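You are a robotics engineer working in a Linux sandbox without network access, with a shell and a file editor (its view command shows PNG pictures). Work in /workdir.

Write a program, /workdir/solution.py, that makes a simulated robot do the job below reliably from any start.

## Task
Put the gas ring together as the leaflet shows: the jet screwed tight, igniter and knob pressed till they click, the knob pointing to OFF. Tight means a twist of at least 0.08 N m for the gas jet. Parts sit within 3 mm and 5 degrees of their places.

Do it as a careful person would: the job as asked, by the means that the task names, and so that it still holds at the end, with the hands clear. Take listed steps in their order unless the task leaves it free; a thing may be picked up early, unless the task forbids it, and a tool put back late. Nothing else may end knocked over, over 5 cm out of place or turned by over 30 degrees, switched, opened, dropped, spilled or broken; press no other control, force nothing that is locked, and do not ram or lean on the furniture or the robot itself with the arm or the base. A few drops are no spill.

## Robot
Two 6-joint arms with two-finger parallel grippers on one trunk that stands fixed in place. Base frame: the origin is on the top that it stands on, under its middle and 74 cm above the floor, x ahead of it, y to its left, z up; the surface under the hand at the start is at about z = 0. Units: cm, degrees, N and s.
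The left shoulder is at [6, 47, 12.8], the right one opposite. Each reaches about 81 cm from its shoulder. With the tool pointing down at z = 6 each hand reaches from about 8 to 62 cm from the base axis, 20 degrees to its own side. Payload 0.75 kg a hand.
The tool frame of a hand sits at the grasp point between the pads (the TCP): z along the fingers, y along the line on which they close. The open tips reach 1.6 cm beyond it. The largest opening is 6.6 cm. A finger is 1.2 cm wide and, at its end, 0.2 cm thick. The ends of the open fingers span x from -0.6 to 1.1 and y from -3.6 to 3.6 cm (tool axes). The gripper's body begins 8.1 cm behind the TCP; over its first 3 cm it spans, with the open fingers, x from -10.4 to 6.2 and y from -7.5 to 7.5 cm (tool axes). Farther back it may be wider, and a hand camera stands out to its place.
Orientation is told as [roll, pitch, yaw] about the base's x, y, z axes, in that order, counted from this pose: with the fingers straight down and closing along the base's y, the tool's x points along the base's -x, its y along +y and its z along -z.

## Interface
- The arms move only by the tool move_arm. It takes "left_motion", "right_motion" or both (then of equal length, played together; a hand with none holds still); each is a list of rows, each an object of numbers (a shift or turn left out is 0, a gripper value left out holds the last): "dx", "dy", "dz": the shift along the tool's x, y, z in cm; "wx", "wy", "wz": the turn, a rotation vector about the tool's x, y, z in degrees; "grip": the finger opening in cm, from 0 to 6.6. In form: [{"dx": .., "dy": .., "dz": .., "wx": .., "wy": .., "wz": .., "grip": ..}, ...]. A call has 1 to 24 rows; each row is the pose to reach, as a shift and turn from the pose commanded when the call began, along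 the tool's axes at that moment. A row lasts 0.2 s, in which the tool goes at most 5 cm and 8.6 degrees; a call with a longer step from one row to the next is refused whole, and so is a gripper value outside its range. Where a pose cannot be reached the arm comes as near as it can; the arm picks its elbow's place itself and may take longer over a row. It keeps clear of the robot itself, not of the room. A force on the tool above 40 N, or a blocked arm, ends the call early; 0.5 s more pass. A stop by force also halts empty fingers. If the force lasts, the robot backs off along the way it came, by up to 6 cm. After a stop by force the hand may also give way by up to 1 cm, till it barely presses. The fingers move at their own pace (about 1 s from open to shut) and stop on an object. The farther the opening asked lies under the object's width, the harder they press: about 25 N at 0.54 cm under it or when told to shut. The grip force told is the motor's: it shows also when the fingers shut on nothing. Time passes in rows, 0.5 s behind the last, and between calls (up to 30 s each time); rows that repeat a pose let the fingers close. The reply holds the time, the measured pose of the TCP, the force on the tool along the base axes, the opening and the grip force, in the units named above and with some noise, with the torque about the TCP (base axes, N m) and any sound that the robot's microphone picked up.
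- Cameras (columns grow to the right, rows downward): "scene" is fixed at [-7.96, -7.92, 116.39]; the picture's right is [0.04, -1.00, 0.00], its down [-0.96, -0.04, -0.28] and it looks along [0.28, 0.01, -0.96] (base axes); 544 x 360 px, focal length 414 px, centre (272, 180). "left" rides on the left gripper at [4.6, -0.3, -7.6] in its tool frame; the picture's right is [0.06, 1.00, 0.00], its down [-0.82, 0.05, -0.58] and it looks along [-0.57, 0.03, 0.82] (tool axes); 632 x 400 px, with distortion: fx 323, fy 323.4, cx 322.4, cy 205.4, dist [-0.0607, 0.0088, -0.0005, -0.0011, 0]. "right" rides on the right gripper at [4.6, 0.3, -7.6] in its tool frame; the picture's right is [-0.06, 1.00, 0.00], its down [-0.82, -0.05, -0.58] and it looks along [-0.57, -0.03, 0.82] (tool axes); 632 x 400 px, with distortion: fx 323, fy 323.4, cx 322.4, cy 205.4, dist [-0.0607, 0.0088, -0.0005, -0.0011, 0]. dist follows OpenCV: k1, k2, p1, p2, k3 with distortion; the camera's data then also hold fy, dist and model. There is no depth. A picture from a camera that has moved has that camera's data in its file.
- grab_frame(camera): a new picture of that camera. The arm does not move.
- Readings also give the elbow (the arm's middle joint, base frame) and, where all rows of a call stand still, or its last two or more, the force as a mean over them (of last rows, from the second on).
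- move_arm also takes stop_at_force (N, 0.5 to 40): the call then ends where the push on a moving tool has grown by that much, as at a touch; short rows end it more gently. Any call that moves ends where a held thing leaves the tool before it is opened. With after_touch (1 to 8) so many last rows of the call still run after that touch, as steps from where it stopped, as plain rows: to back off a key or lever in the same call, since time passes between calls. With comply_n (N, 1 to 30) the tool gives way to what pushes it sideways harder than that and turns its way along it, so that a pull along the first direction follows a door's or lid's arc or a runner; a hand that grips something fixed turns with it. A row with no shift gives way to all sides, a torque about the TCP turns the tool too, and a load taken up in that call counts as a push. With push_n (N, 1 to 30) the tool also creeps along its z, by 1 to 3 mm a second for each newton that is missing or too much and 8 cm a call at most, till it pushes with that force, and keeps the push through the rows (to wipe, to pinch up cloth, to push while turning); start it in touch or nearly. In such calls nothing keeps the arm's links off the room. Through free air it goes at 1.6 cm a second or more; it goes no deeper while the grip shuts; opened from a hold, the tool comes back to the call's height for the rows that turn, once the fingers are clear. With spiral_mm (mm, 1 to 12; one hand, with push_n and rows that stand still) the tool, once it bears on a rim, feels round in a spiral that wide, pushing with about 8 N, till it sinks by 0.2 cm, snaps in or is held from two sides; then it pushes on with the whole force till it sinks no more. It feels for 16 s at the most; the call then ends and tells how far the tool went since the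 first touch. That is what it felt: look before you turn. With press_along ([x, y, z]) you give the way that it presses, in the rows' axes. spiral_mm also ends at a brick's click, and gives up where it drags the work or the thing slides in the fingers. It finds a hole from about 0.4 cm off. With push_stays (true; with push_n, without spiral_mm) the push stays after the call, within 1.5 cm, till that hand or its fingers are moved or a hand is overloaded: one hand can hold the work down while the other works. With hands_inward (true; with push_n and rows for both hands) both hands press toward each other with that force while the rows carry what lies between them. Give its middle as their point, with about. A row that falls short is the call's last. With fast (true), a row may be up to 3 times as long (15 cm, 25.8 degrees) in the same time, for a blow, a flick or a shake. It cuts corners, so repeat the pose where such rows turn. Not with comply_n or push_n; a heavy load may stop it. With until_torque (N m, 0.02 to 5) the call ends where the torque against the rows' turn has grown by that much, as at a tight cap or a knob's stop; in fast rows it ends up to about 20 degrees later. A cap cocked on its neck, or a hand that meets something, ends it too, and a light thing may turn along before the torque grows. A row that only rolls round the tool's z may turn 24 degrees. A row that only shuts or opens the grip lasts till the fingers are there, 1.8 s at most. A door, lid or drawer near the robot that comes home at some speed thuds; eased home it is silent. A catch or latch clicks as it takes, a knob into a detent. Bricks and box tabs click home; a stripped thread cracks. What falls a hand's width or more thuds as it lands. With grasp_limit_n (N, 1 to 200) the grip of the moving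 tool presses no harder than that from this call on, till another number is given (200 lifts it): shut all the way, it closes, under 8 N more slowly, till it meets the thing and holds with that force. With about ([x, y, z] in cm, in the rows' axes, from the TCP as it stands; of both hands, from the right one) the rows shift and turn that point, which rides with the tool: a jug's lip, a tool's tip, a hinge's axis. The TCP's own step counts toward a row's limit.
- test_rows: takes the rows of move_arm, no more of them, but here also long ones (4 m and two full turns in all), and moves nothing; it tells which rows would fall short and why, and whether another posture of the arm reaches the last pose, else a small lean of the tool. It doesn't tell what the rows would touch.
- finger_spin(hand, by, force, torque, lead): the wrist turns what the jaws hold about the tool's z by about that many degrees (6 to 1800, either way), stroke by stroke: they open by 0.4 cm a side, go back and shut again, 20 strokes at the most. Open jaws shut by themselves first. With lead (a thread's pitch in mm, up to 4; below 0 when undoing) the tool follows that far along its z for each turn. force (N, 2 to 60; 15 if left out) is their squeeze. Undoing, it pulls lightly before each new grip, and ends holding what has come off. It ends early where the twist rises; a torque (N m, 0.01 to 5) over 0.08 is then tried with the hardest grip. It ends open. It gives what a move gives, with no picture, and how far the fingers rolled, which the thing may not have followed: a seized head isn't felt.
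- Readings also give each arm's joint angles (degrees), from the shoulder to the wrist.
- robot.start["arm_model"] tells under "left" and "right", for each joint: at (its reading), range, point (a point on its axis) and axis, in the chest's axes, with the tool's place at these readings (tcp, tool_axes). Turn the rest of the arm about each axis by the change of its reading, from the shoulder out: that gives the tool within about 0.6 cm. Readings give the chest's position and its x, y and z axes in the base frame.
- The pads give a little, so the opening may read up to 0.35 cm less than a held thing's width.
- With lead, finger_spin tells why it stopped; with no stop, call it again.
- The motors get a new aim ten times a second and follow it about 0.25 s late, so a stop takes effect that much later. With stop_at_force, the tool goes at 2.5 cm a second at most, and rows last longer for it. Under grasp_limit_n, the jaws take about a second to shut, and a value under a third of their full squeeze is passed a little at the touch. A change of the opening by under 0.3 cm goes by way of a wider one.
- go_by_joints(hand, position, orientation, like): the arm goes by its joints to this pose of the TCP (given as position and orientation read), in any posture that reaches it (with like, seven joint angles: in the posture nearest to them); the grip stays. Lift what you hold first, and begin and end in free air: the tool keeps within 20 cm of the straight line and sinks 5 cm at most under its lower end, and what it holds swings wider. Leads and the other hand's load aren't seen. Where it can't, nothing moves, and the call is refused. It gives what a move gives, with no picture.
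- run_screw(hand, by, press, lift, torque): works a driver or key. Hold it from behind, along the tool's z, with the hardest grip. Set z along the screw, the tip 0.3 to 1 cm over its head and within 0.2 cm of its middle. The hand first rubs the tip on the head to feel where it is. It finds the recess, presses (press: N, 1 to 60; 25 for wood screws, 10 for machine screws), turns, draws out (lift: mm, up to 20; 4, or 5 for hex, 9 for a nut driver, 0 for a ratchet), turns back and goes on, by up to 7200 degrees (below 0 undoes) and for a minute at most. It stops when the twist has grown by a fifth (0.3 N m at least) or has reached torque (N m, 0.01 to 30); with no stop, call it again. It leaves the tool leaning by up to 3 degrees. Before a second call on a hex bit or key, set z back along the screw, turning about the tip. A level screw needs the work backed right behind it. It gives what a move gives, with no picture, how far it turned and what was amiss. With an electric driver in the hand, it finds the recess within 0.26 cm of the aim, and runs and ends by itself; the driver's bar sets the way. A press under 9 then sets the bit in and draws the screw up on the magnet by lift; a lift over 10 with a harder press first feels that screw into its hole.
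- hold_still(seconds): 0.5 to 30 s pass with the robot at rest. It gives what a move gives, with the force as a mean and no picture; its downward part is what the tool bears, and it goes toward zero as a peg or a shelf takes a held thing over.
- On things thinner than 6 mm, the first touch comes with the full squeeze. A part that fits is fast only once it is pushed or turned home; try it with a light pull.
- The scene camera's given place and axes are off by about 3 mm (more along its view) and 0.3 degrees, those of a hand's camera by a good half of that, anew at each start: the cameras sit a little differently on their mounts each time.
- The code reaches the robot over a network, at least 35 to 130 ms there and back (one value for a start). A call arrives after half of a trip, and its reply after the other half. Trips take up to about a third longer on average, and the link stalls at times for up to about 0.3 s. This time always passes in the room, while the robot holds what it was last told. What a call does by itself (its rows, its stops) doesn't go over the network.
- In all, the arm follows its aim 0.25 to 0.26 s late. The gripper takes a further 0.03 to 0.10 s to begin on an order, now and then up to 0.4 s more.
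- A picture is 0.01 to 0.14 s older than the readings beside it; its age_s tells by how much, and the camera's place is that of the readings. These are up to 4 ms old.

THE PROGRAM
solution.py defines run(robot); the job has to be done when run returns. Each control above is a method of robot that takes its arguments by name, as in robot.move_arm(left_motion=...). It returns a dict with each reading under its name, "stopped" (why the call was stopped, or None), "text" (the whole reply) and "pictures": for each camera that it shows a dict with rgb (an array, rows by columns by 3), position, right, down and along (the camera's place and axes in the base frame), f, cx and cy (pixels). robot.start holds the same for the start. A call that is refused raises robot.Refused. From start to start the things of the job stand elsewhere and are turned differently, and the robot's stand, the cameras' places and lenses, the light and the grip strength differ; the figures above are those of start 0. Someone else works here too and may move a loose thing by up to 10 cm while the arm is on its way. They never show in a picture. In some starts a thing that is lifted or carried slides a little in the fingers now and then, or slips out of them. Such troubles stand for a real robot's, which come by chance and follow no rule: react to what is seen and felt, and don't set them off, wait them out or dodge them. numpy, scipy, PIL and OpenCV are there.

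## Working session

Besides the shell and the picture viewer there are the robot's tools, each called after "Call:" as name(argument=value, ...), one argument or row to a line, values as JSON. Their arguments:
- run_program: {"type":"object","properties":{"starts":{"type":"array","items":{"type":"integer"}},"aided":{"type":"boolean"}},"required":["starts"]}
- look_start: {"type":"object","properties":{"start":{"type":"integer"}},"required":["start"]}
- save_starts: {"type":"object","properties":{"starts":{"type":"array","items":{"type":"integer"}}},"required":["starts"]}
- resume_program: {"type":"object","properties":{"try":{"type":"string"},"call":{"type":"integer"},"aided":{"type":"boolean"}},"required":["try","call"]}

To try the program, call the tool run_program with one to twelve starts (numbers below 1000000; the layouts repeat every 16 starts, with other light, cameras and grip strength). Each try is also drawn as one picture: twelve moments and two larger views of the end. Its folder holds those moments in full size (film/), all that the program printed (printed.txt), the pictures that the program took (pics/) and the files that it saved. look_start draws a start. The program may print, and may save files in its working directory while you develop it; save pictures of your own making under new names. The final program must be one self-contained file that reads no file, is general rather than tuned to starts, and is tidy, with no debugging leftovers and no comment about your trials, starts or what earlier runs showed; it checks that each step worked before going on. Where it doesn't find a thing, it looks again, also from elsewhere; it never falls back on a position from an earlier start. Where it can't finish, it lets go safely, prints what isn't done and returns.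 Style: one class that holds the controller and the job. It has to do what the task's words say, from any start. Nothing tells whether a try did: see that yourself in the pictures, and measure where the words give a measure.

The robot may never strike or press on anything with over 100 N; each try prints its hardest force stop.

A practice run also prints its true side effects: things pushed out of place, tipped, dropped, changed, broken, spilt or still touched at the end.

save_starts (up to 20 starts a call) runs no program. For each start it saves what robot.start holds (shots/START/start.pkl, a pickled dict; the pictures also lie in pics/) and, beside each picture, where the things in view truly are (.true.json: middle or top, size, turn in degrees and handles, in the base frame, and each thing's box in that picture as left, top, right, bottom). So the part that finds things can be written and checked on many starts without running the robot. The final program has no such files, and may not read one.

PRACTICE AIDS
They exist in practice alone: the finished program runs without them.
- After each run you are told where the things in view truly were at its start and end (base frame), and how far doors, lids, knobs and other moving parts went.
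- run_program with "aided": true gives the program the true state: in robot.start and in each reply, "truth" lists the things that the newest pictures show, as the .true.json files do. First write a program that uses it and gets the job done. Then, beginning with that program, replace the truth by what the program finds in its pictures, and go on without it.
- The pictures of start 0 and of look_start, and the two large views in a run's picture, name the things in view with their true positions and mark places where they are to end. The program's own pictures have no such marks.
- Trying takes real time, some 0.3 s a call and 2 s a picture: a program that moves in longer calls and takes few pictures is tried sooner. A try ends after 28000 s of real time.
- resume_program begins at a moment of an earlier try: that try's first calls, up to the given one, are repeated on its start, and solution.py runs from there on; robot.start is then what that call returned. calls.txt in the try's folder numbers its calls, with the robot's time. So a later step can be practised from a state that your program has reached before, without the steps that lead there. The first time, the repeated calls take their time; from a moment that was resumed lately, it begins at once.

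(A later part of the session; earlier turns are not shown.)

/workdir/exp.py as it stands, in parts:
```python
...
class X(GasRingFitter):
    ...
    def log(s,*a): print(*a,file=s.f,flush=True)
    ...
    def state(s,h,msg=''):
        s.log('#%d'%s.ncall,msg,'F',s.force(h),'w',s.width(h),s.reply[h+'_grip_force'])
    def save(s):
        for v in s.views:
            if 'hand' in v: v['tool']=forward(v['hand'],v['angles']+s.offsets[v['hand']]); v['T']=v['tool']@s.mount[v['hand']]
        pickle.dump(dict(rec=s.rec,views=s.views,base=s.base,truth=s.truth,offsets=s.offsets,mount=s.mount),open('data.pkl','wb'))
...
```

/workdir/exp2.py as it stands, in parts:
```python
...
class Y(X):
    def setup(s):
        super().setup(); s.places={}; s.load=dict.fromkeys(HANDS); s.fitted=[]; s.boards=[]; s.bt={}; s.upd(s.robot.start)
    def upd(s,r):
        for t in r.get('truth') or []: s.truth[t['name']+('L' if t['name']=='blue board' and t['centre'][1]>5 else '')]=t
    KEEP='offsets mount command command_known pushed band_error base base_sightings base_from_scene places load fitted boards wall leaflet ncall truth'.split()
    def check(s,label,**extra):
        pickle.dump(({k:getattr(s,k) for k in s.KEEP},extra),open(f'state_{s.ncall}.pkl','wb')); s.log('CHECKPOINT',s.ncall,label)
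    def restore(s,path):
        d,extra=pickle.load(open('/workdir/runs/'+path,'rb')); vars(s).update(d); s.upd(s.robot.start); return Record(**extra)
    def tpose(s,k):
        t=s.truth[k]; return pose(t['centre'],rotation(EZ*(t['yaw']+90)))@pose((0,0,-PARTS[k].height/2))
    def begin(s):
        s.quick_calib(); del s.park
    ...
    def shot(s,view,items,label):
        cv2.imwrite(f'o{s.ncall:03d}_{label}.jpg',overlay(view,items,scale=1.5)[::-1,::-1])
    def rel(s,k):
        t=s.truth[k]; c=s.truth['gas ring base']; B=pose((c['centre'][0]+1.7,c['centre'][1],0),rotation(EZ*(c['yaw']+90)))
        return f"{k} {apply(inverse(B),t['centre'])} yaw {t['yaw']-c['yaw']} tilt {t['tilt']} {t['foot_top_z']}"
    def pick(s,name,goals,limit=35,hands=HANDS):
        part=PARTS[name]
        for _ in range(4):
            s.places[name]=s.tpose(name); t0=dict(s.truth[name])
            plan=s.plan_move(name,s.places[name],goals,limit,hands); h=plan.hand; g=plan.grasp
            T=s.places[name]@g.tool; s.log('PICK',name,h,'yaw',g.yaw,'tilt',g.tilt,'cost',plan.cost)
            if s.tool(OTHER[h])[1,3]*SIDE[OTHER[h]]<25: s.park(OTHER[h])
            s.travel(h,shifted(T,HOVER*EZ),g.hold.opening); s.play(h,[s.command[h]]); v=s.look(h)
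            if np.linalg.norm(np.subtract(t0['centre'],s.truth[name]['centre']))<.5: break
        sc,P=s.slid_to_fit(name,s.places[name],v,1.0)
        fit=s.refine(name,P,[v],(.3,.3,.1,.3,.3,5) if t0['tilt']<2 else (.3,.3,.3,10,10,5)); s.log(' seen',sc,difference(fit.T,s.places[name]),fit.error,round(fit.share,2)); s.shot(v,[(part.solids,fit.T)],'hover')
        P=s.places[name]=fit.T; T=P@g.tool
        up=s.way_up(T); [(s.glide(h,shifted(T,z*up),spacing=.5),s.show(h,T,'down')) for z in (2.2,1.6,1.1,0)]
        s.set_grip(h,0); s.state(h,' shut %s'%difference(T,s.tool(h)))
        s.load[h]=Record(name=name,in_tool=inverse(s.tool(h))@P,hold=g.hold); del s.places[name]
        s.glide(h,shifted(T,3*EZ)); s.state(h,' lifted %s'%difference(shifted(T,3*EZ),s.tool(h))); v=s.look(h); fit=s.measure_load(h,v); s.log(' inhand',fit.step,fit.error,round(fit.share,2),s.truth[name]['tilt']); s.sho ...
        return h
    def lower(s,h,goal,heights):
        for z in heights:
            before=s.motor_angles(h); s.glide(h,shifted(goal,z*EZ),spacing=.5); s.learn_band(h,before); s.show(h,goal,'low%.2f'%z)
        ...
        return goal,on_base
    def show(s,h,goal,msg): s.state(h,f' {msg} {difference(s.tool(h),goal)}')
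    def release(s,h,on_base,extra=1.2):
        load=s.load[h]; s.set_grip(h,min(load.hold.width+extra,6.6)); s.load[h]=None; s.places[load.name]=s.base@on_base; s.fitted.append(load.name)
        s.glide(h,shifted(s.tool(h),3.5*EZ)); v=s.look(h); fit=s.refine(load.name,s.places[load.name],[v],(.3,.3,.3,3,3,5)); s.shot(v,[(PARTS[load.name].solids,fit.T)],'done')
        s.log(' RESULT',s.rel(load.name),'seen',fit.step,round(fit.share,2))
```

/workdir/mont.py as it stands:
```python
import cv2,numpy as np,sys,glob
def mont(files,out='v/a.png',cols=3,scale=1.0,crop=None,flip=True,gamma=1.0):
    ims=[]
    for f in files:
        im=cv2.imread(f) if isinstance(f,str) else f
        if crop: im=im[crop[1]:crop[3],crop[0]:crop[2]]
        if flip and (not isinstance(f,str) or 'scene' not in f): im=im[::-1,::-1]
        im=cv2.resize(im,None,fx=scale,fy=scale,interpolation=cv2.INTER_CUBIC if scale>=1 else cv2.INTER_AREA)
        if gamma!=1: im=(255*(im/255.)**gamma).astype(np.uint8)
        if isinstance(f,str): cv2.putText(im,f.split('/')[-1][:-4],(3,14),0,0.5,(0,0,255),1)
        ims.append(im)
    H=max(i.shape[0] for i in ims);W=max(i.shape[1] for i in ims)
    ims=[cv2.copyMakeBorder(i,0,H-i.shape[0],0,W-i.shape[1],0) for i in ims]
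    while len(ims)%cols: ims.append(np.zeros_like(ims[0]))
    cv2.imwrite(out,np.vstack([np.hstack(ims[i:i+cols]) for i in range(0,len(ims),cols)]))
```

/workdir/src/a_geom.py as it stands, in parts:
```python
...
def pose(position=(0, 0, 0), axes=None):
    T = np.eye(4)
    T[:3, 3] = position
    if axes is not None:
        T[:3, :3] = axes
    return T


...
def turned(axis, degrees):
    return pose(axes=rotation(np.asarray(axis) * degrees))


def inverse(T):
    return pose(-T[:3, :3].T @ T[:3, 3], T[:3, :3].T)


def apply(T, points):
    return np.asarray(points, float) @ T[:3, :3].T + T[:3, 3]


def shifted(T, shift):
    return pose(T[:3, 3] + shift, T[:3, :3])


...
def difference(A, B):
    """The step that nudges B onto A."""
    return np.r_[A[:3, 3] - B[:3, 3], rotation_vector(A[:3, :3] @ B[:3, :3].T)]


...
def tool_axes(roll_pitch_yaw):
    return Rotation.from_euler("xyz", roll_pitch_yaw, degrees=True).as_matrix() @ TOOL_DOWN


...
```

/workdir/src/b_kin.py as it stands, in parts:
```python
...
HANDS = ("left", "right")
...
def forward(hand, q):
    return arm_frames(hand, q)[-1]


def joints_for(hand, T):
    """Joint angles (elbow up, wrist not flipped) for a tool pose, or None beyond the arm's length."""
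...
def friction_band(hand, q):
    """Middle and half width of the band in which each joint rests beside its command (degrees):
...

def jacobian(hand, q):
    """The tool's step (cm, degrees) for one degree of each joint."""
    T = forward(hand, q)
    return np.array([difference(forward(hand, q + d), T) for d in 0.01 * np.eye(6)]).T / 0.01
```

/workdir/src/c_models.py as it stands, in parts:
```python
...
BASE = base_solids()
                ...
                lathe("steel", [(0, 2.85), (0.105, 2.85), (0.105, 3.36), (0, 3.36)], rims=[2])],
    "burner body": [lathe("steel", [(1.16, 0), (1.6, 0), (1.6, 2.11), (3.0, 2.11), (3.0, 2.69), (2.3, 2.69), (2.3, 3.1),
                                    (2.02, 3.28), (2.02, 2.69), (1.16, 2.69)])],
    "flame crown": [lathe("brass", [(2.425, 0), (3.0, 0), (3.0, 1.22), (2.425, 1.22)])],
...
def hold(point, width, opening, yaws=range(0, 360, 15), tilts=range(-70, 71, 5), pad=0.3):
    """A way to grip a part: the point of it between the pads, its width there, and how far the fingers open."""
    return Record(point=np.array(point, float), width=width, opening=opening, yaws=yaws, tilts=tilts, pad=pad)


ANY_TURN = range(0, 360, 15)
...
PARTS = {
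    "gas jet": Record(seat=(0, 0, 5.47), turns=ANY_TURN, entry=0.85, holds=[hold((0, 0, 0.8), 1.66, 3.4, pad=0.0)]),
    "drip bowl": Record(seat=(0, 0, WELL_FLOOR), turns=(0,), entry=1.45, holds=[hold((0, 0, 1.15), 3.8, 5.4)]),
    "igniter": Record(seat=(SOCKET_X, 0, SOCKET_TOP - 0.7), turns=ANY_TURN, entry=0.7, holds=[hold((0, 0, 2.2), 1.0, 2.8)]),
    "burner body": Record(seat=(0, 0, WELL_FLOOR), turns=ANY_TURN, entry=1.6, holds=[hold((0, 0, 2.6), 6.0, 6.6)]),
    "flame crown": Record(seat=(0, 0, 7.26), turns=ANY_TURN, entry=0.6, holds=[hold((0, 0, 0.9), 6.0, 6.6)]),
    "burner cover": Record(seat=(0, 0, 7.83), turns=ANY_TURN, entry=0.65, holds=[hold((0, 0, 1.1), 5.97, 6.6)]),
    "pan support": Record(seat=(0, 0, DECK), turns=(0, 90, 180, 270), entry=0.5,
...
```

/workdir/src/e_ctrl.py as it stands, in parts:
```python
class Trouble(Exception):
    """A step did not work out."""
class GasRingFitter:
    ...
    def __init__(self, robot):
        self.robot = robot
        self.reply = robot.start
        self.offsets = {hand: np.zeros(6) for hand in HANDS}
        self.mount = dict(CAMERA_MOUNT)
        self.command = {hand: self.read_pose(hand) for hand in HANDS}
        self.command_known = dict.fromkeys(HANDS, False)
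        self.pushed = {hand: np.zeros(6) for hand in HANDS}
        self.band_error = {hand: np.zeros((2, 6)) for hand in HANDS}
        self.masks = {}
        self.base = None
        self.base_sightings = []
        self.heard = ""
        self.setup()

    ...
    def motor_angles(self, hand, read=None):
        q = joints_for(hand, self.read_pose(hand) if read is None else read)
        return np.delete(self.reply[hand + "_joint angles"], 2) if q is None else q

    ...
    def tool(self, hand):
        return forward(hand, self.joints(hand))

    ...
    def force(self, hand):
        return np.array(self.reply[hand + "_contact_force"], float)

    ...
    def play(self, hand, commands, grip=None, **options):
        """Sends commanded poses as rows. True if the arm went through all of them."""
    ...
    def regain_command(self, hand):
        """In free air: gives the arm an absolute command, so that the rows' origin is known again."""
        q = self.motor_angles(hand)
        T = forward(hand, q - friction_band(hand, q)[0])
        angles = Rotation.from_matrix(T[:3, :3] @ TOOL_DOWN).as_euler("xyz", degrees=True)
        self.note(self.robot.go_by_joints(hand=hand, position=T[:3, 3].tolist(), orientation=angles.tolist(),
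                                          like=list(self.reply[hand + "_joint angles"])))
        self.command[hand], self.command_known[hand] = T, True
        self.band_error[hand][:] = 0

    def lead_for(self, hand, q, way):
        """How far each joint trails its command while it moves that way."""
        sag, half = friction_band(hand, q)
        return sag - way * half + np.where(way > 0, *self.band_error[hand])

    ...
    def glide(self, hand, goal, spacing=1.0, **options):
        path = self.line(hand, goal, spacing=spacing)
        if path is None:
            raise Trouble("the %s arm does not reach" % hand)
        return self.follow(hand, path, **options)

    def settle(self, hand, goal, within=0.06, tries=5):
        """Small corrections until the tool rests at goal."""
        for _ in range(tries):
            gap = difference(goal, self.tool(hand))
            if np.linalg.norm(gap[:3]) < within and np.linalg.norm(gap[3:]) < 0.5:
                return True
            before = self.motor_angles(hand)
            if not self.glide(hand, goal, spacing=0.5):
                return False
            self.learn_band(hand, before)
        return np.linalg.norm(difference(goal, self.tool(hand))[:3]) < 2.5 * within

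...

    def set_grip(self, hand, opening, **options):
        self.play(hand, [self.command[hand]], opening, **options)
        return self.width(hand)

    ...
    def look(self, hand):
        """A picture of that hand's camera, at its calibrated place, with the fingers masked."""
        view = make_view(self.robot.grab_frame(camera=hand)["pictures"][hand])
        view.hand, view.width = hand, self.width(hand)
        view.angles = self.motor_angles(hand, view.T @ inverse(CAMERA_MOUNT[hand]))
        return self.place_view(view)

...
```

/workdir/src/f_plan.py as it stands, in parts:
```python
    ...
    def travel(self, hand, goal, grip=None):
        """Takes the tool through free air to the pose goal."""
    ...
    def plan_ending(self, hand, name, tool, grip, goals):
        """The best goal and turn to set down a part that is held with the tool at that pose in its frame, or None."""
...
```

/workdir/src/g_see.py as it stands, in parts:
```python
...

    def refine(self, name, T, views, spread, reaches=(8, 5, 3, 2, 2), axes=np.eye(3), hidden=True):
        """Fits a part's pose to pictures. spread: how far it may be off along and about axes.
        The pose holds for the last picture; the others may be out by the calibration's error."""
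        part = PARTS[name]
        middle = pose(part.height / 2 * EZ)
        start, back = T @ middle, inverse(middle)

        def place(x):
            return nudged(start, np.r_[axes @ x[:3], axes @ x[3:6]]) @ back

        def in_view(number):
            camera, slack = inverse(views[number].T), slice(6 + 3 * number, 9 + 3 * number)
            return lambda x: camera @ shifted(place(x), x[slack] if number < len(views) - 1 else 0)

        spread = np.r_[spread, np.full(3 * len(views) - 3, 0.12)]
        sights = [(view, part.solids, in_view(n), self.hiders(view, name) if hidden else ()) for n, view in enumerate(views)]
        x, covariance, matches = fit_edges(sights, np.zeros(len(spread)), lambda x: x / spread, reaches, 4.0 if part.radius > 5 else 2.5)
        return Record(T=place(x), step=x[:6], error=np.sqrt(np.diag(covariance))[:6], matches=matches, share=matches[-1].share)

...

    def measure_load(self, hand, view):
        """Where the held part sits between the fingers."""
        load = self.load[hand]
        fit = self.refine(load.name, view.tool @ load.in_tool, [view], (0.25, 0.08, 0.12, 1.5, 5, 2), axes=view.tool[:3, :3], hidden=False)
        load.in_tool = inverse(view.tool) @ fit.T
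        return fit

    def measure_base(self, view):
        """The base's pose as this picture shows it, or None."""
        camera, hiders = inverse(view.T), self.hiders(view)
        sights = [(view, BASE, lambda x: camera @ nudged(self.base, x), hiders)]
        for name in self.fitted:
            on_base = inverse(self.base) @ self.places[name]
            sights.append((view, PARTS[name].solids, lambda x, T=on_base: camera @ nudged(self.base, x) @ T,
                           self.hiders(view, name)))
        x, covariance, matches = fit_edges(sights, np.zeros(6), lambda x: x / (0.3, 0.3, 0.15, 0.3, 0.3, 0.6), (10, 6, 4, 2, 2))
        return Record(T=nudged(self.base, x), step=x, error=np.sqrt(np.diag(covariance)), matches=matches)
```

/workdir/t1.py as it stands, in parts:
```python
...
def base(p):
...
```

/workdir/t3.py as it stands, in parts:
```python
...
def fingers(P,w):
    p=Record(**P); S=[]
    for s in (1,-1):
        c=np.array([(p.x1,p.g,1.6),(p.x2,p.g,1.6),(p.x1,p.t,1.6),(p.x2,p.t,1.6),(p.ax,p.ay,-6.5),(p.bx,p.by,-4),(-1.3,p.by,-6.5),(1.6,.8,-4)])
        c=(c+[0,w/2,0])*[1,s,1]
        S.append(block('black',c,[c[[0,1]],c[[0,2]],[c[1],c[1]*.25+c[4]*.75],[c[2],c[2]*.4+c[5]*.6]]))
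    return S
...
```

View /workdir/v/a.png

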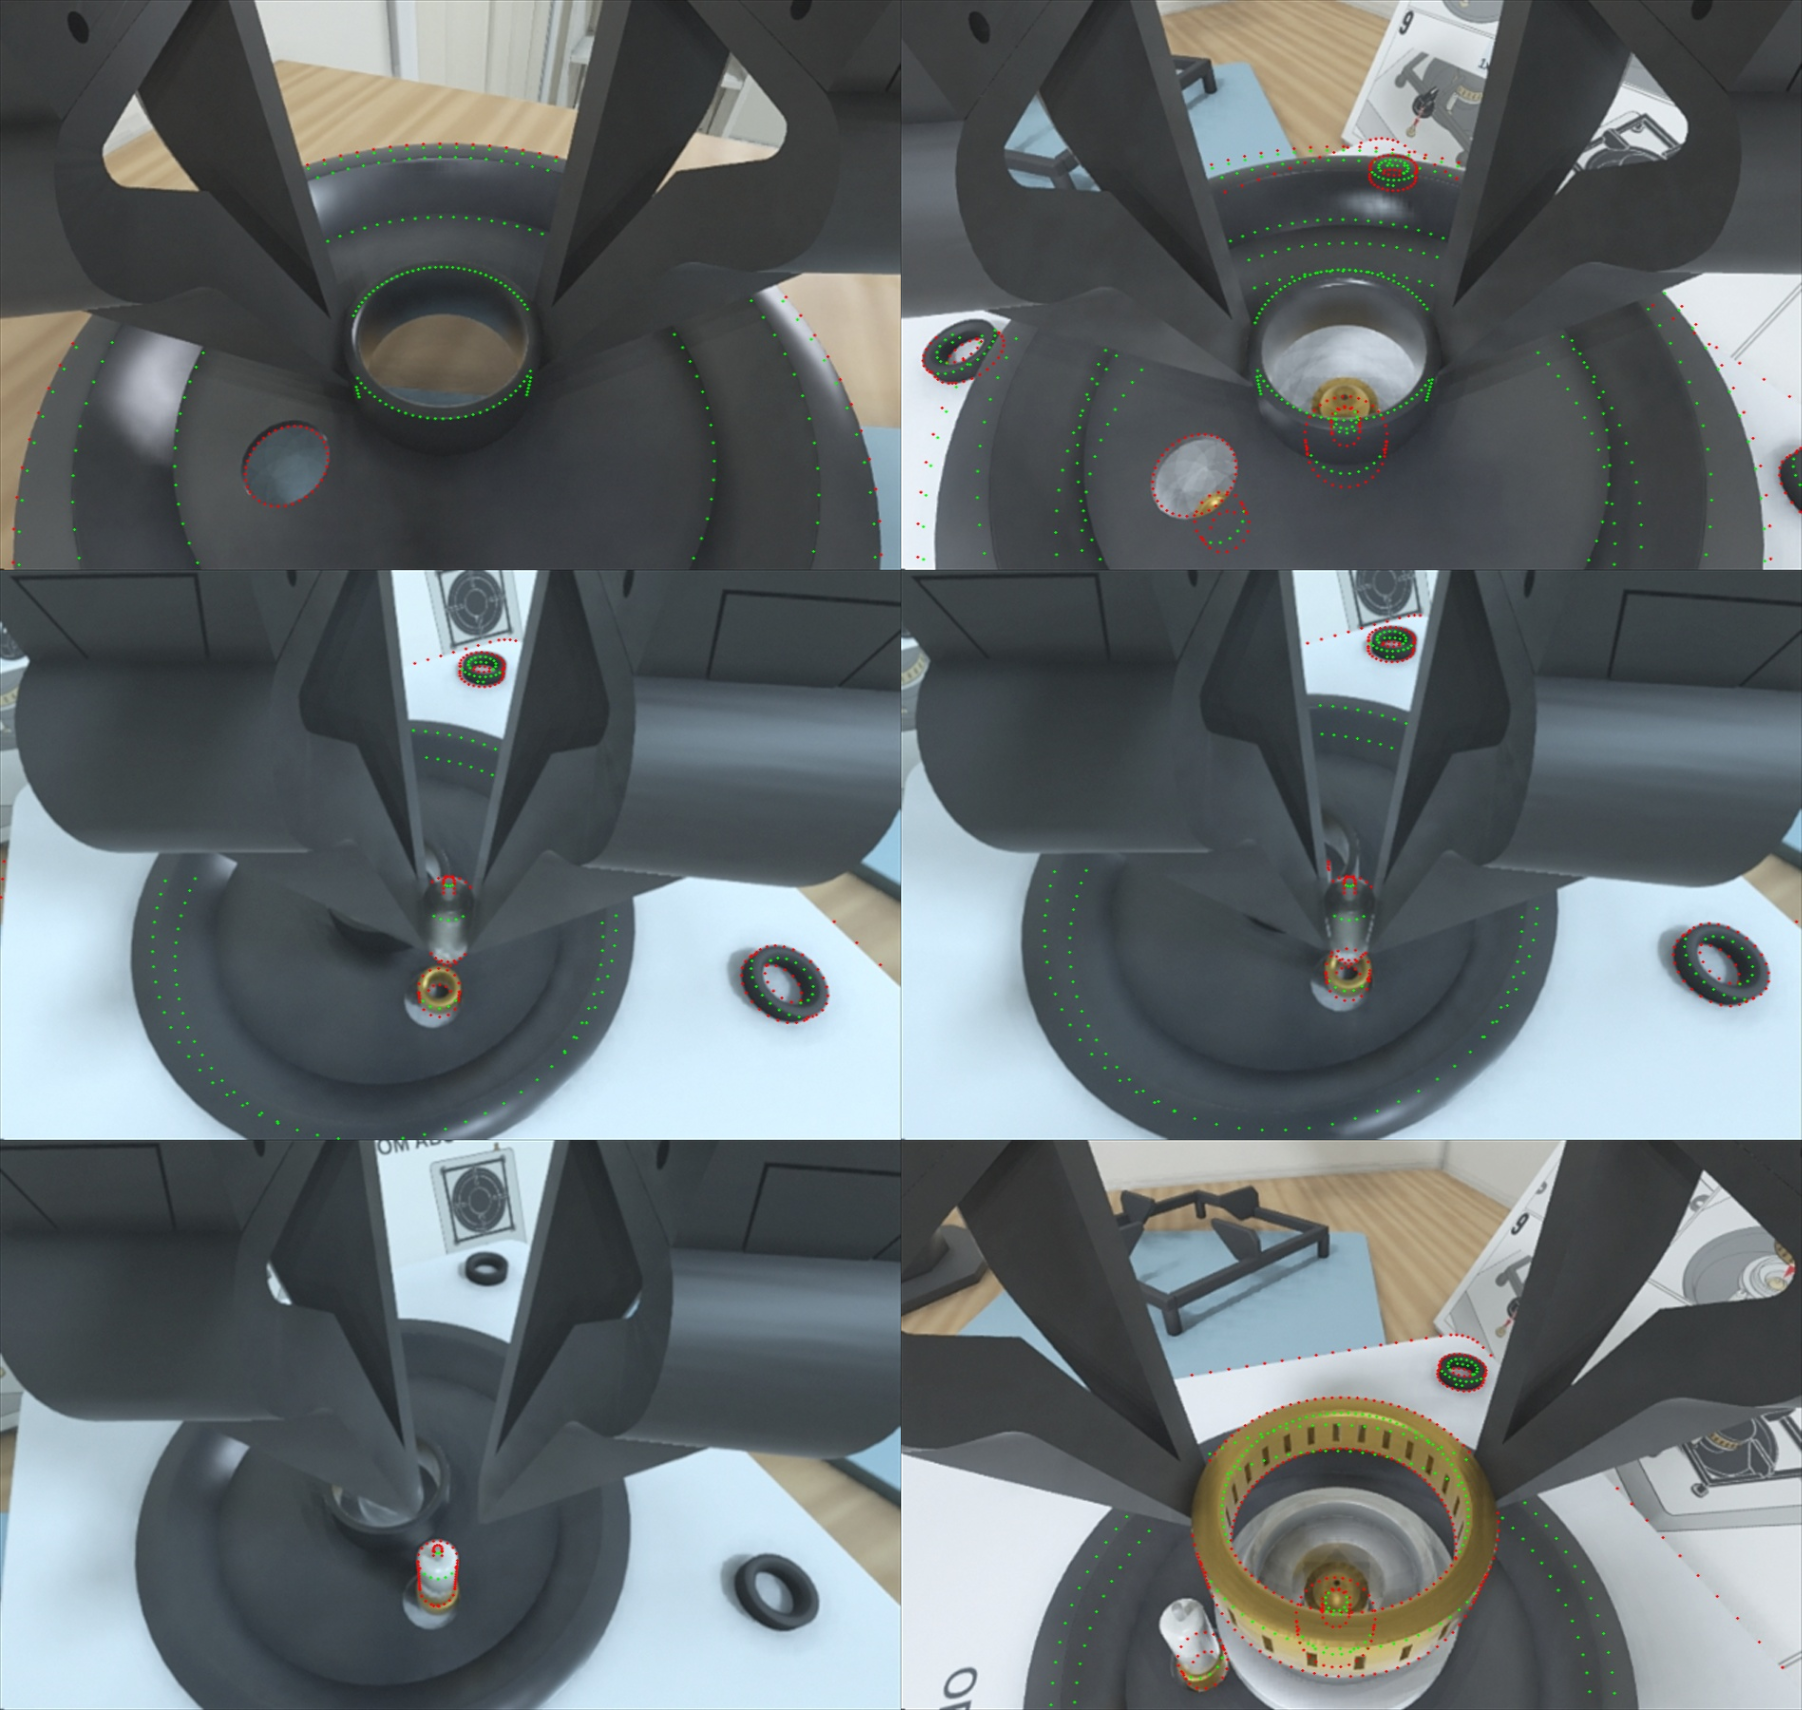

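```bash
cd /workdir && python - <<'E'
s=open('src/e_ctrl.py').read()
a=s.index("    def settle("); b=s.index("    def set_grip(")
s=s[:a]+'''    def creep(self, hand, step):
        """A small step of some joints. A joint that turns back may fall short, but does not overshoot."""
        q, commanded = self.motor_angles(hand), joints_for(hand, self.command[hand])
        if commanded is None:
            raise Trouble("the %s arm is at the end of its reach" % hand)
        way = np.sign(step) * (np.abs(step) > 0.02)
        sag, half = friction_band(hand, q)
        onward, afresh = commanded + step * np.abs(way), q + step - sag + 0.65 * way * half
        self.pushed[hand] = np.where(way == 0, self.pushed[hand], way)
        aim = np.where(way * (afresh - onward) > 0, afresh, onward)
        count = int(np.ceil(max(np.abs(aim - commanded).max() / 1.5, 1)))
        return self.play(hand, [forward(hand, between) for between in np.linspace(commanded, aim, count + 1)[1:]])

    def steer(self, hand, goal, point, within=0.03, slack=0.15, tries=8):
        """Brings a point of the tool to where it lies with the tool at goal, within slack in height.
        The wrist has least friction, so it makes the sideways corrections; the shoulder alone sets the height."""
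        for _ in range(tries):
            q = self.joints(hand)
            miss = difference(goal @ pose(point), forward(hand, q) @ pose(point))
            if np.linalg.norm(miss[:2]) < within and abs(miss[2]) < slack and abs(miss[5]) < 0.4:
                return True
            joints, axes = ([1, 3, 4, 5], [0, 1, 2, 5]) if abs(miss[2]) > 0.7 * slack else ([3, 4, 5], [0, 1, 5])
            step = np.zeros(6)
            step[joints] = np.linalg.lstsq(jacobian(hand, q, point)[np.ix_(axes, joints)], miss[axes], rcond=1e-2)[0]
            if not self.creep(hand, step):
                raise Trouble("the %s hand met something" % hand)
        return np.linalg.norm(apply(goal, point)[:2] - apply(self.tool(hand), point)[:2]) < 3 * within

    def sink(self, hand, depth):
        """Lowers the hand a little by the shoulder alone, so that it cannot stray sideways."""
        step = np.zeros(6)
        step[1] = -depth / jacobian(hand, self.joints(hand))[2, 1]
        return self.creep(hand, step)

    def push(self, hand, depth, step=0.3, **options):
        """Moves the command straight down (up, if depth is below zero)."""
        count = int(np.ceil(abs(depth) / step))
        return self.play(hand, [shifted(self.command[hand], -depth * (i + 1) / count * EZ) for i in range(count)], **options)

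'''+s[b:]
s=s.replace("        self.band_error = {hand: np.zeros((2, 6)) for hand in HANDS}\n","").replace("        self.band_error[hand][:] = 0\n","")
s=s.replace("return sag - way * half + np.where(way > 0, *self.band_error[hand])","return sag - 0.85 * way * half")
open('src/e_ctrl.py','w').write(s)
s=open('src/b_kin.py').read()
s=s[:s.index("def jacobian")]+'''def jacobian(hand, q, point=(0, 0, 0)):
    """The step (cm, degrees) of a point of the tool for one degree of each joint."""
    T = forward(hand, q) @ pose(point)
    return np.array([difference(forward(hand, q + d) @ pose(point), T) for d in 0.01 * np.eye(6)]).T / 0.01
'''
open('src/b_kin.py','w').write(s)
s=open('src/c_models.py').read()
s=s.replace('''(1.6, 2.11), (3.0, 2.11), (3.0, 2.69), (2.3, 2.69), (2.3, 3.1),
                                    (2.02, 3.28), (2.02, 2.69), (1.16, 2.69)]''','''(1.6, 2.21), (3.0, 2.21), (3.0, 2.79), (2.3, 2.79), (2.3, 3.2),
                                    (2.02, 3.38), (2.02, 2.79), (1.16, 2.79)]''')
s=s.replace("seat=(0, 0, 7.26)","seat=(0, 0, 7.43)").replace("seat=(0, 0, 7.83)","seat=(0, 0, 8.05)").replace("hold((0, 0, 2.6), 6.0","hold((0, 0, 2.7), 6.0").replace("hold((0, 0, 1.15), 3.8, 5.4)","hold((0, 0, 1.15), 4.0, 5.6)")
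s=s.replace("seat=(0, 0, 5.47), turns=ANY_TURN, entry=0.85","seat=(0, 0, 5.62), turns=ANY_TURN, entry=0.7")
open('src/c_models.py','w').write(s)
s=open('src/g_see.py').read()
s=s.replace("axes=np.eye(3), hidden=True):","axes=np.eye(3), hidden=True, pivot=None):").replace("        middle = pose(part.height / 2 * EZ)\n        start","        middle = pose(part.height / 2 * EZ if pivot is None else pivot)\n        start")
a=s.index("    def measure_load("); b=s.index("    def measure_base(")
s=s[:a]+'''    def measure_load(self, hand, view):
        """Where the held part sits between the fingers. It can pitch about the line between their tips."""
        load = self.load[hand]
        tips = np.array([load.hold.pad, 0, 1.3])
        fits = []
        for pitch in (0, -3, 3, -7, 7, -12, 12):
            start = pose(tips) @ turned(EY, pitch) @ pose(-tips) @ load.in_tool
            fits.append(self.refine(load.name, view.tool @ start, [view], (0.2, 0.08, 0.12, 1.5, 4, 2), (12, 8, 5, 3, 2, 2),
                                    view.tool[:3, :3], False, apply(inverse(start), tips)))
            if fits[-1].share > 0.68:
                break
        fit = max(fits, key=lambda fit: fit.share)
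        load.in_tool = inverse(view.tool) @ fit.T
        return fit

'''+s[b:]
open('src/g_see.py','w').write(s)
s=open('exp2.py').read()
s=s.replace(" band_error base"," base")
a=s.index("    def lower("); b=s.index("    def show(")
s=s[:a]+'''    def creep(s,h,step):
        q=s.motor_angles(h); ok=super().creep(h,step)
        if s.verbose: s.log('      creep',step,'got',s.motor_angles(h)-q)
        return ok
    verbose=False
    def bring(s,h,off=(0,0,0)):
        load=s.load[h]; name=load.name; part=PARTS[name]; seat=s.base@pose(part.seat)
        end=s.plan_ending(h,name,inverse(load.in_tool),load.hold,[seat]); on_base=inverse(s.base)@end.pose
        goal=end.pose@inverse(load.in_tool); s.travel(h,shifted(goal,(part.entry+3.5)*EZ)); s.glide(h,shifted(goal,(part.entry+2)*EZ))
        for i in range(2):
            v=s.look(h); fit=s.measure_load(h,v); b=s.measure_base(v)
            s.log(' load',fit.step,*['%.2f/%d'%(m.share,m.count) for m in fit.matches+b.matches],'base',b.step,'\\n  off',difference(fit.T,b.T@on_base),s.rel(name)); s.shot(v,[(part.solids,fit.T),(BASE,b.T)],'bring')
            goal=shifted(b.T@on_base@inverse(load.in_tool),off); pt=load.in_tool[:3,3]; n=s.ncall
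            if i==0: s.glide(h,shifted(goal,(part.entry+.9)*EZ)); s.show(h,goal,'glided')
            ok=s.steer(h,shifted(goal,(part.entry+(.6,.25)[i])*EZ),pt,(.06,.03)[i],(.25,.15)[i]); s.show(h,goal,f'steered {ok} {s.ncall-n}')
        return goal,on_base
'''+s[b:]
s=s.replace("s.state(h,f' {msg} {difference(s.tool(h),goal)}')","L=s.load[h].in_tool if s.load[h] else np.eye(4); s.state(h,f' {msg} {difference(s.tool(h)@L,goal@L)}')").replace("def show(s,h,goal,msg): L","def show(s,h,goal,msg):\n        L")
s=s.replace("[(s.glide(h,shifted(T,z*up),spacing=.5),s.show(h,T,'down')) for z in (2.2,1.6,1.1,0)]\n        ","s.glide(h,shifted(T,1.9*up)); s.steer(h,shifted(T,1.7*up),(0,0,1),.08,.4); s.glide(h,T,spacing=.5); s.show(h,T,'down'); s.steer(h,T,(0,0,1),.08,.12,3); s.show(h,T,'down')\n        ")
open('exp2.py','w').write(s)
E
cat > solution.py <<'E'
import sys; sys.path.insert(0,'/workdir')
from exp2 import *
def run(robot):
    s=Y(robot); e=s.restore('010_start2/state_90.pkl'); s.verbose=True
    try:
        name='igniter'; part=PARTS[name]
        h=s.pick(name,[s.base@pose(part.seat)])
        goal,ob=s.bring(h); s.check(name+' above',goal=goal,ob=ob,h=h)
        s.sink(h,.55); s.show(h,goal,'sunk'); s.log(s.rel(name))
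        s.glide(h,shifted(goal,.1*EZ)); s.show(h,goal,'in'); s.log(s.rel(name))
        for i in range(6):
            s.push(h,.4); s.show(h,goal,'pressed'); s.log(s.rel(name))
            if s.force(h)[2]>16: break
        s.push(h,-.4*(i+1)); s.show(h,goal,'relieved')
        s.release(h,ob); s.check(name+' done')
    finally: s.save()
E
```

```text
(no output)
```

Call:
resume_program(
  try="010_start2",
  call=90,
  aided=true,
)

```text
start 2: the program ran to its end; ended at 304 s after 38 calls; force stops 0; side effects: none; picture: runs/011_start2/film.png
truly, at the start (base frame, cm): gas ring base middle [35.0, 4.0, 3.8], turned -90.0 degrees; drip bowl middle [48.7, -36.3, 1.9], turned 149.0 degrees; burner body middle [28.7, -31.5, 2.7], turned -65.0 degrees; flame crown middle [19.1, -21.1, 1.3], turned 148.0 degrees; burner cover middle [22.0, -40.8, 0.7], turned -102.0 degrees; pan support middle [34.4, 39.1, 3.4], turned 126.0 degrees; gas jet middle [15.7, 24.0, 0.9], turned -134.0 degrees; igniter middle [30.8, 19.3, 1.7], turned -6.0 degrees; control knob middle [17.4, 13.1, 1.2], turned 66.0 degrees; blue board middle [37.1, -28.2, 0.5], turned -72.0 degrees; leaflet middle [60.5, 4.0, 13.3], turned -90.0 degrees; blue board middle [33.9, 34.4, 1.0], turned -106.0 degrees
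truly, at the end (base frame, cm): gas ring base middle [35.0, 4.0, 3.8], turned -90.0 degrees; drip bowl middle [36.6, 4.0, 5.5], turned -94.0 degrees; burner body middle [28.7, -31.5, 2.7], turned -65.0 degrees; flame crown middle [19.1, -21.1, 1.3], turned 148.0 degrees; burner cover middle [22.0, -40.8, 0.7], turned -102.0 degrees; pan support middle [34.4, 39.1, 3.4], turned 126.0 degrees; gas jet middle [36.7, 4.0, 6.5], turned -110.0 degrees; igniter middle [33.0, 4.0, 6.4], turned 46.0 degrees; control knob middle [17.4, 13.1, 1.2], turned 66.0 degrees; blue board middle [37.1, -28.2, 0.5], turned -72.0 degrees; leaflet middle [60.5, 4.0, 13.3], turned -90.0 degrees; blue board middle [33.9, 34.4, 1.0], turned -106.0 degrees
```

```bash
cd /workdir/runs/ && cat $(ls -d 0* | tail -1)/log.txt | cut -c1-220
```

```text
PICK igniter left yaw 195 tilt 0 cost 0.038358139287376504
 seen 0.7252072670691553 [-0.33 -0.05  0.01  0.   -0.03  0.  ] [0.01 0.03 0.08 0.28 0.26 5.  ] 0.89
      creep [ 0.    0.5   0.    0.03  0.03 -0.07] got [ 0.03  0.42  0.27  0.16 -0.22 -0.34]
      creep [ 0.    0.    0.   -0.19 -0.19  0.33] got [ 0.06  0.24 -0.02 -0.22  0.03  0.38]
      creep [ 0.    0.    0.   -0.1  -0.29  0.08] got [ 0.01 -0.01 -0.01 -0.15 -0.32  0.2 ]
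#99  down [-0.01 -0.1   0.1  -0.03  0.03 -0.41] F [0.  0.2 1.8] w 2.82 0.0
      creep [ 0.    0.16  0.   -0.24  0.12  0.55] got [-0.03  0.13  0.15  0.04  0.01  0.15]
      creep [ 0.    0.    0.   -0.21 -0.15  0.33] got [ 0.01  0.05  0.26 -0.33 -0.11  0.61]
      creep [ 0.   -0.29  0.    0.1  -0.38 -0.26] got [ 0.    0.02 -0.05  0.12 -0.27 -0.16]
#102  down [-0.05  0.04 -0.18  0.19  0.04  0.11] F [ 1.6 -1.6 -0.3] w 2.82 0.1
#103  shut [-0.01  0.01  0.16  0.01  0.08  0.19] F [ 2.3 -1.1 -0.8] w 0.84 32.9
#104  lifted [ 0.08  0.08  0.23  0.02 -0.23  0.2 ] F [ 0.1  0.8 -1.9] w 0.84 32.9
 inhand [ 0.05  0.01  0.01 -0.32  1.56  0.01] [0.05 0.01 0.09 0.38 0.74 2.  ] 0.74 0
 load [ 0.    0.01 -0.01  0.35 -0.13 -0.01] 0.74/35 0.81/94 0.00/0 0.64/51 base [ 0.04  0.06  0.    0.05 -0.27  0.43] 
  off [ 0.03 -0.14  2.81 -0.4   0.26 -0.49] igniter [-3.8 -0.1  9.2] yaw 135.0 tilt 2 [7.5, 11.0]
#109  glided [ 0.15  0.01  1.56 -0.2  -0.31 -0.27] F [-1.1 -0.3  1.3] w 0.84 33.0
      creep [0.   0.29 0.   0.34 0.1  0.21] got [ 0.04  0.25  0.23  0.23 -0.12  0.5 ]
#110  steered True 2 [-0.01  0.02  1.22 -0.04  0.07  0.23] F [-0.6  1.7  1.3] w 0.84 33.1
 load [-0.01  0.   -0.01 -0.31 -0.8   0.01] 0.78/36 0.76/83 0.00/0 0.67/50 base [ 0.02  0.06 -0.03  0.08 -0.22  0.49] 
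  off [ 0.01 -0.06  1.15 -0.13 -0.73  0.13] igniter [-3.8 -0.1  7.6] yaw 135.0 tilt 2 [5.9, 9.4]
      creep [ 0.    0.35  0.    0.13 -0.1  -0.18] got [ 0.12  0.41  0.02  0.17 -0.06 -0.01]
      creep [ 0.    0.    0.   -0.31 -0.08  0.01] got [ 0.01  0.09  0.08 -0.32 -0.15 -0.2 ]
      creep [ 0.   -0.2   0.   -0.02  0.01  0.22] got [ 0.    0.06 -0.11 -0.24  0.07  0.46]
      creep [ 0.   -0.2   0.    0.22  0.06 -0.24] got [ 0.04 -0.04  0.03 -0.08 -0.17 -0.13]
      creep [ 0.   -0.17  0.    0.21  0.2  -0.05] got [-0.02 -0.17  0.08  0.55  0.07 -0.07]
      creep [ 0.    0.    0.   -0.29  0.03 -0.01] got [ 0.02  0.01 -0.05 -0.68  0.22 -0.21]
      creep [ 0.    0.    0.    0.34 -0.12  0.23] got [ 0.01 -0.1   0.13  0.41 -0.3   0.21]
      creep [ 0.    0.    0.   -0.08  0.05  0.03] got [-0.04  0.09 -0.2  -0.32  0.14  0.04]
#119  steered False 8 [ 0.14  0.02  0.98  0.17 -1.19 -0.  ] F [ 2.2 -3.5 -1.7] w 0.84 32.8
CHECKPOINT 119 igniter above
      creep [0.   0.62 0.   0.   0.   0.  ] got [ 0.    0.43  0.05 -0.02 -0.03  0.02]
#120  sunk [ 0.1   0.08  0.58  0.56 -0.97  0.  ] F [-1.5  3.8  0.2] w 0.84 33.7
igniter [-3.8 -0.1  6.9] yaw 135.0 tilt 2 [5.2, 8.7]
#121  in [ 0.1   0.08  0.19  0.19 -0.25  0.09] F [-0.2  1.1  2.6] w 0.84 32.8
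igniter [-3.7  0.   6.6] yaw 135.0 tilt 1 [4.8, 8.3]
    #122 t=298.0 ['heard: snap']
#122  pressed [ 0.14  0.14  0.02  0.19 -0.26  0.1 ] F [-1.9  2.8 10.1] w 0.84 33.2
igniter [-3.7  0.   6.4] yaw 135.0 tilt 1 [4.7, 8.1]
#123  pressed [ 0.16  0.11  0.02  0.05 -0.29  0.01] F [-3.3  6.9 15.5] w 0.84 33.1
igniter [-3.7  0.   6.4] yaw 135.0 tilt 0 [4.7, 8.1]
#124  pressed [ 0.18  0.1   0.01 -0.2  -0.48  0.03] F [-4.5  8.1 18.6] w 0.84 32.7
igniter [-3.7  0.   6.4] yaw 135.0 tilt 0 [4.7, 8.1]
#125  relieved [ 0.17  0.1   0.02 -0.18 -0.26  0.01] F [-0.2  2.6  1.8] w 0.84 33.0
 RESULT igniter [-3.7  0.   6.4] yaw 136.0 tilt 0 [4.7, 8.1] seen [0.01 0.08 0.12 0.29 0.33 0.  ] 0.86
CHECKPOINT 128 igniter done
```

```bash
cd /workdir
cat > solution.py <<'E'
import sys; sys.path.insert(0,'/workdir')
from exp2 import *
def run(robot):
    s=Y(robot); e=s.restore('011_start2/state_128.pkl'); R=[]
    h='left'; s.regain_command(h); s.glide(h,shifted(s.tool(h),1.5*EZ))
    def go(q,tag):
        s.play(h,[forward(h,q)]); R.append((tag,q.copy(),{k:v for k,v in s.reply.items() if k.startswith(h)}))
    q=joints_for(h,s.command[h])
    for i in range(10): go(q,-1)
    for j,d,n in ((3,.1,8),(4,.1,8),(5,.1,8),(0,.08,8),(2,.2,8),(1,.25,10)):
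        for sg in (1,-1):
            for i in range(n): q[j]+=sg*d*(-1 if j in(1,2) else 1); go(q,j)
    pickle.dump(R,open('R.pkl','wb'))
E
cat > t20.py <<'E'
from dev import *
R=pickle.load(open(sorted(glob.glob('runs/0*/R.pkl'))[-1],'rb')); h='left'
print(R[0][2])
S=[r[2] for r in R if r[0]==-1]
for k in ('position','orientation','joint angles','elbow'): print(k,np.std([s['left_'+k] for s in S[2:]],0).round(3).tolist())
for j in (3,4,5,0,2,1):
    rr=[r for r in R if r[0]==j]; Q=np.array([np.delete(r[2]['left_joint angles'],2) for r in rr]); C=np.array([r[1] for r in rr])
    I=np.array([joints_for(h,pose(r[2]['left_position'],tool_axes(r[2]['left_orientation']))) for r in rr])
    print('joint',j,'\n cmd',C[:,j]-C[0,j],'\n read',Q[:,j]-C[0,j],'\n ik  ',I[:,j]-C[0,j],'\n others sd',Q.std(0),'ik-read',(I-Q).mean(0),(I-Q).std(0))
E
```

```text
(no output)
```

Call:
resume_program(
  try="011_start2",
  call=128,
  aided=true,
)

```text
start 2: the program ran to its end; ended at 395 s after 112 calls; force stops 0; side effects: none; picture: runs/012_start2/film.png
truly, at the start (base frame, cm): gas ring base middle [35.0, 4.0, 3.8], turned -90.0 degrees; drip bowl middle [48.7, -36.3, 1.9], turned 149.0 degrees; burner body middle [28.7, -31.5, 2.7], turned -65.0 degrees; flame crown middle [19.1, -21.1, 1.3], turned 148.0 degrees; burner cover middle [22.0, -40.8, 0.7], turned -102.0 degrees; pan support middle [34.4, 39.1, 3.4], turned 126.0 degrees; gas jet middle [15.7, 24.0, 0.9], turned -134.0 degrees; igniter middle [30.8, 19.3, 1.7], turned -6.0 degrees; control knob middle [17.4, 13.1, 1.2], turned 66.0 degrees; blue board middle [37.1, -28.2, 0.5], turned -72.0 degrees; leaflet middle [60.5, 4.0, 13.3], turned -90.0 degrees; blue board middle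 [33.9, 34.4, 1.0], turned -106.0 degrees
truly, at the end (base frame, cm): gas ring base middle [35.0, 4.0, 3.8], turned -90.0 degrees; drip bowl middle [36.6, 4.0, 5.5], turned -94.0 degrees; burner body middle [28.7, -31.5, 2.7], turned -65.0 degrees; flame crown middle [19.1, -21.1, 1.3], turned 148.0 degrees; burner cover middle [22.0, -40.8, 0.7], turned -102.0 degrees; pan support middle [34.4, 39.1, 3.4], turned 126.0 degrees; gas jet middle [36.7, 4.0, 6.5], turned -110.0 degrees; igniter middle [33.0, 4.0, 6.4], turned 46.0 degrees; control knob middle [17.4, 13.1, 1.2], turned 66.0 degrees; blue board middle [37.1, -28.2, 0.5], turned -72.0 degrees; leaflet middle [60.5, 4.0, 13.3], turned -90.0 degrees; blue board middle [33.9, 34.4, 1.0], turned -106.0 degrees
```

```bash
cd /workdir && python t20.py
```

```text
{'left_position': [33.25, 3.17, 11.87], 'left_orientation': [2.1, -2.6, -35.5], 'left_contact_force': [0.7, -0.2, -1.2], 'left_mean force': [0.25, -0.47, -1.77], 'left_wrist_torque': [-0.08, -0.01, -0.01], 'left_width': 2.26, 'left_grip_force': 0.1, 'left_joint angles': [59.3, 32.7, 0.0, 63.1, -3.0, 82.7, 24.1], 'left_elbow': [16.77, 29.0, 34.84], "left joints allow a turn about the tool's z of": [200.0, -150.0]}
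position [0.014, 0.013, 0.077]
orientation [0.05, 0.078, 0.0]
joint angles [0.0, 0.066, 0.0, 0.05, 0.0, 0.033, 0.0]
elbow [0.056, 0.05, 0.04]
joint 3 
 cmd [ 0.   0.1  0.2  0.3  0.4  0.5  0.6  0.7  0.6  0.5  0.4  0.3  0.2  0.1  0.  -0.1] 
 read [ 0.   0.1  0.1  0.1  0.1  0.1  0.5  0.6  0.6  0.6  0.6  0.6  0.6  0.6 -0.1 -0.1] 
 ik   [-0.06  0.03  0.03  0.12  0.12  0.08  0.53  0.53  0.53  0.49  0.58  0.58  0.58  0.58 -0.09 -0.09] 
 others sd [0.   0.09 0.05 0.28 0.   0.  ] ik-read [-0.01 -0.11  0.15 -0.03 -0.08  0.08] [0.02 0.05 0.07 0.04 0.04 0.02]
joint 4 
 cmd [ 0.   0.1  0.2  0.3  0.4  0.5  0.6  0.7  0.6  0.5  0.4  0.3  0.2  0.1  0.  -0.1] 
 read [ 0.08  0.08 -0.02  0.68  0.48  0.38  0.68  0.68  0.68  0.78  0.58  0.58  0.48  0.38  0.38  0.08] 
 ik   [ 0.04  0.06 -0.09  0.75  0.52  0.25  0.56  0.58  0.6   0.61  0.5   0.58  0.4   0.22  0.25 -0.1 ] 
 others sd [0.   0.07 0.06 0.   0.25 0.  ] ik-read [-0.   -0.13  0.2  -0.   -0.08  0.07] [0.02 0.07 0.09 0.03 0.07 0.02]
joint 5 
 cmd [ 0.   0.1  0.2  0.3  0.4  0.5  0.6  0.7  0.6  0.5  0.4  0.3  0.2  0.1  0.  -0.1] 
 read [-0.2 -0.2 -0.2  0.1  0.1  0.1  0.1  0.1  0.1  0.1  0.1  0.1  0.1  0.1  0.1  0.1] 
 ik   [-0.09 -0.09 -0.09  0.22  0.21  0.18  0.13  0.13  0.13  0.13  0.13  0.13  0.13  0.13  0.13  0.17] 
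 others sd [0.   0.04 0.02 0.07 0.02 0.12] ik-read [-0.01 -0.15  0.2   0.01 -0.09  0.06] [0.03 0.05 0.11 0.04 0.08 0.04]
joint 0 
 cmd [ 0.    0.08  0.16  0.24  0.32  0.4   0.48  0.56  0.48  0.4   0.32  0.24  0.16  0.08  0.   -0.08] 
 read [-0.07 -0.07 -0.07  0.03  0.13  0.23  0.33  0.33  0.43  0.43  0.43  0.43  0.23  0.13  0.03 -0.07] 
 ik   [-0.1  -0.09 -0.08  0.04  0.09  0.17  0.33  0.36  0.4   0.4   0.39  0.41  0.24  0.17  0.06 -0.01] 
 others sd [0.19 0.04 0.05 0.07 0.08 0.11] ik-read [-0.01 -0.13  0.16 -0.05 -0.08  0.05] [0.03 0.06 0.07 0.04 0.06 0.04]
joint 2 
 cmd [ 0.  -0.2 -0.4 -0.6 -0.8 -1.  -1.2 -1.4 -1.2 -1.  -0.8 -0.6 -0.4 -0.2  0.   0.2] 
 read [ 0.49  0.39  0.39 -0.11 -0.41 -0.51 -0.61 -1.01 -1.01 -1.01 -0.71 -0.51 -0.21 -0.01  0.09  0.29] 
 ik   [ 0.64  0.62  0.65 -0.01 -0.27 -0.37 -0.45 -0.82 -0.84 -0.87 -0.52 -0.33 -0.15  0.04  0.18  0.47] 
 others sd [0.   0.   0.5  0.11 0.16 0.07] ik-read [ 0.01 -0.12  0.15 -0.03 -0.06  0.05] [0.01 0.03 0.06 0.04 0.08 0.02]
joint 1 
 cmd [ 0.   -0.25 -0.5  -0.75 -1.   -1.25 -1.5  -1.75 -2.   -2.25 -2.   -1.75 -1.5  -1.25 -1.   -0.75 -0.5  -0.25  0.    0.25] 
 read [ 1.45  1.35  1.35  1.35  1.15  1.05  0.65  0.15  0.15 -0.35 -0.45 -0.45 -0.45 -0.45 -0.45 -0.45 -0.35 -0.15  0.45  0.45] 
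 ik   [ 1.3   1.27  1.27  1.26  1.06  0.93  0.54  0.06  0.06 -0.46 -0.48 -0.53 -0.56 -0.59 -0.58 -0.49 -0.45 -0.31  0.28  0.34] 
 others sd [0.   0.73 0.21 0.   0.14 0.  ] ik-read [ 0.01 -0.11  0.13 -0.05 -0.06  0.05] [0.01 0.03 0.05 0.03 0.05 0.02]
```

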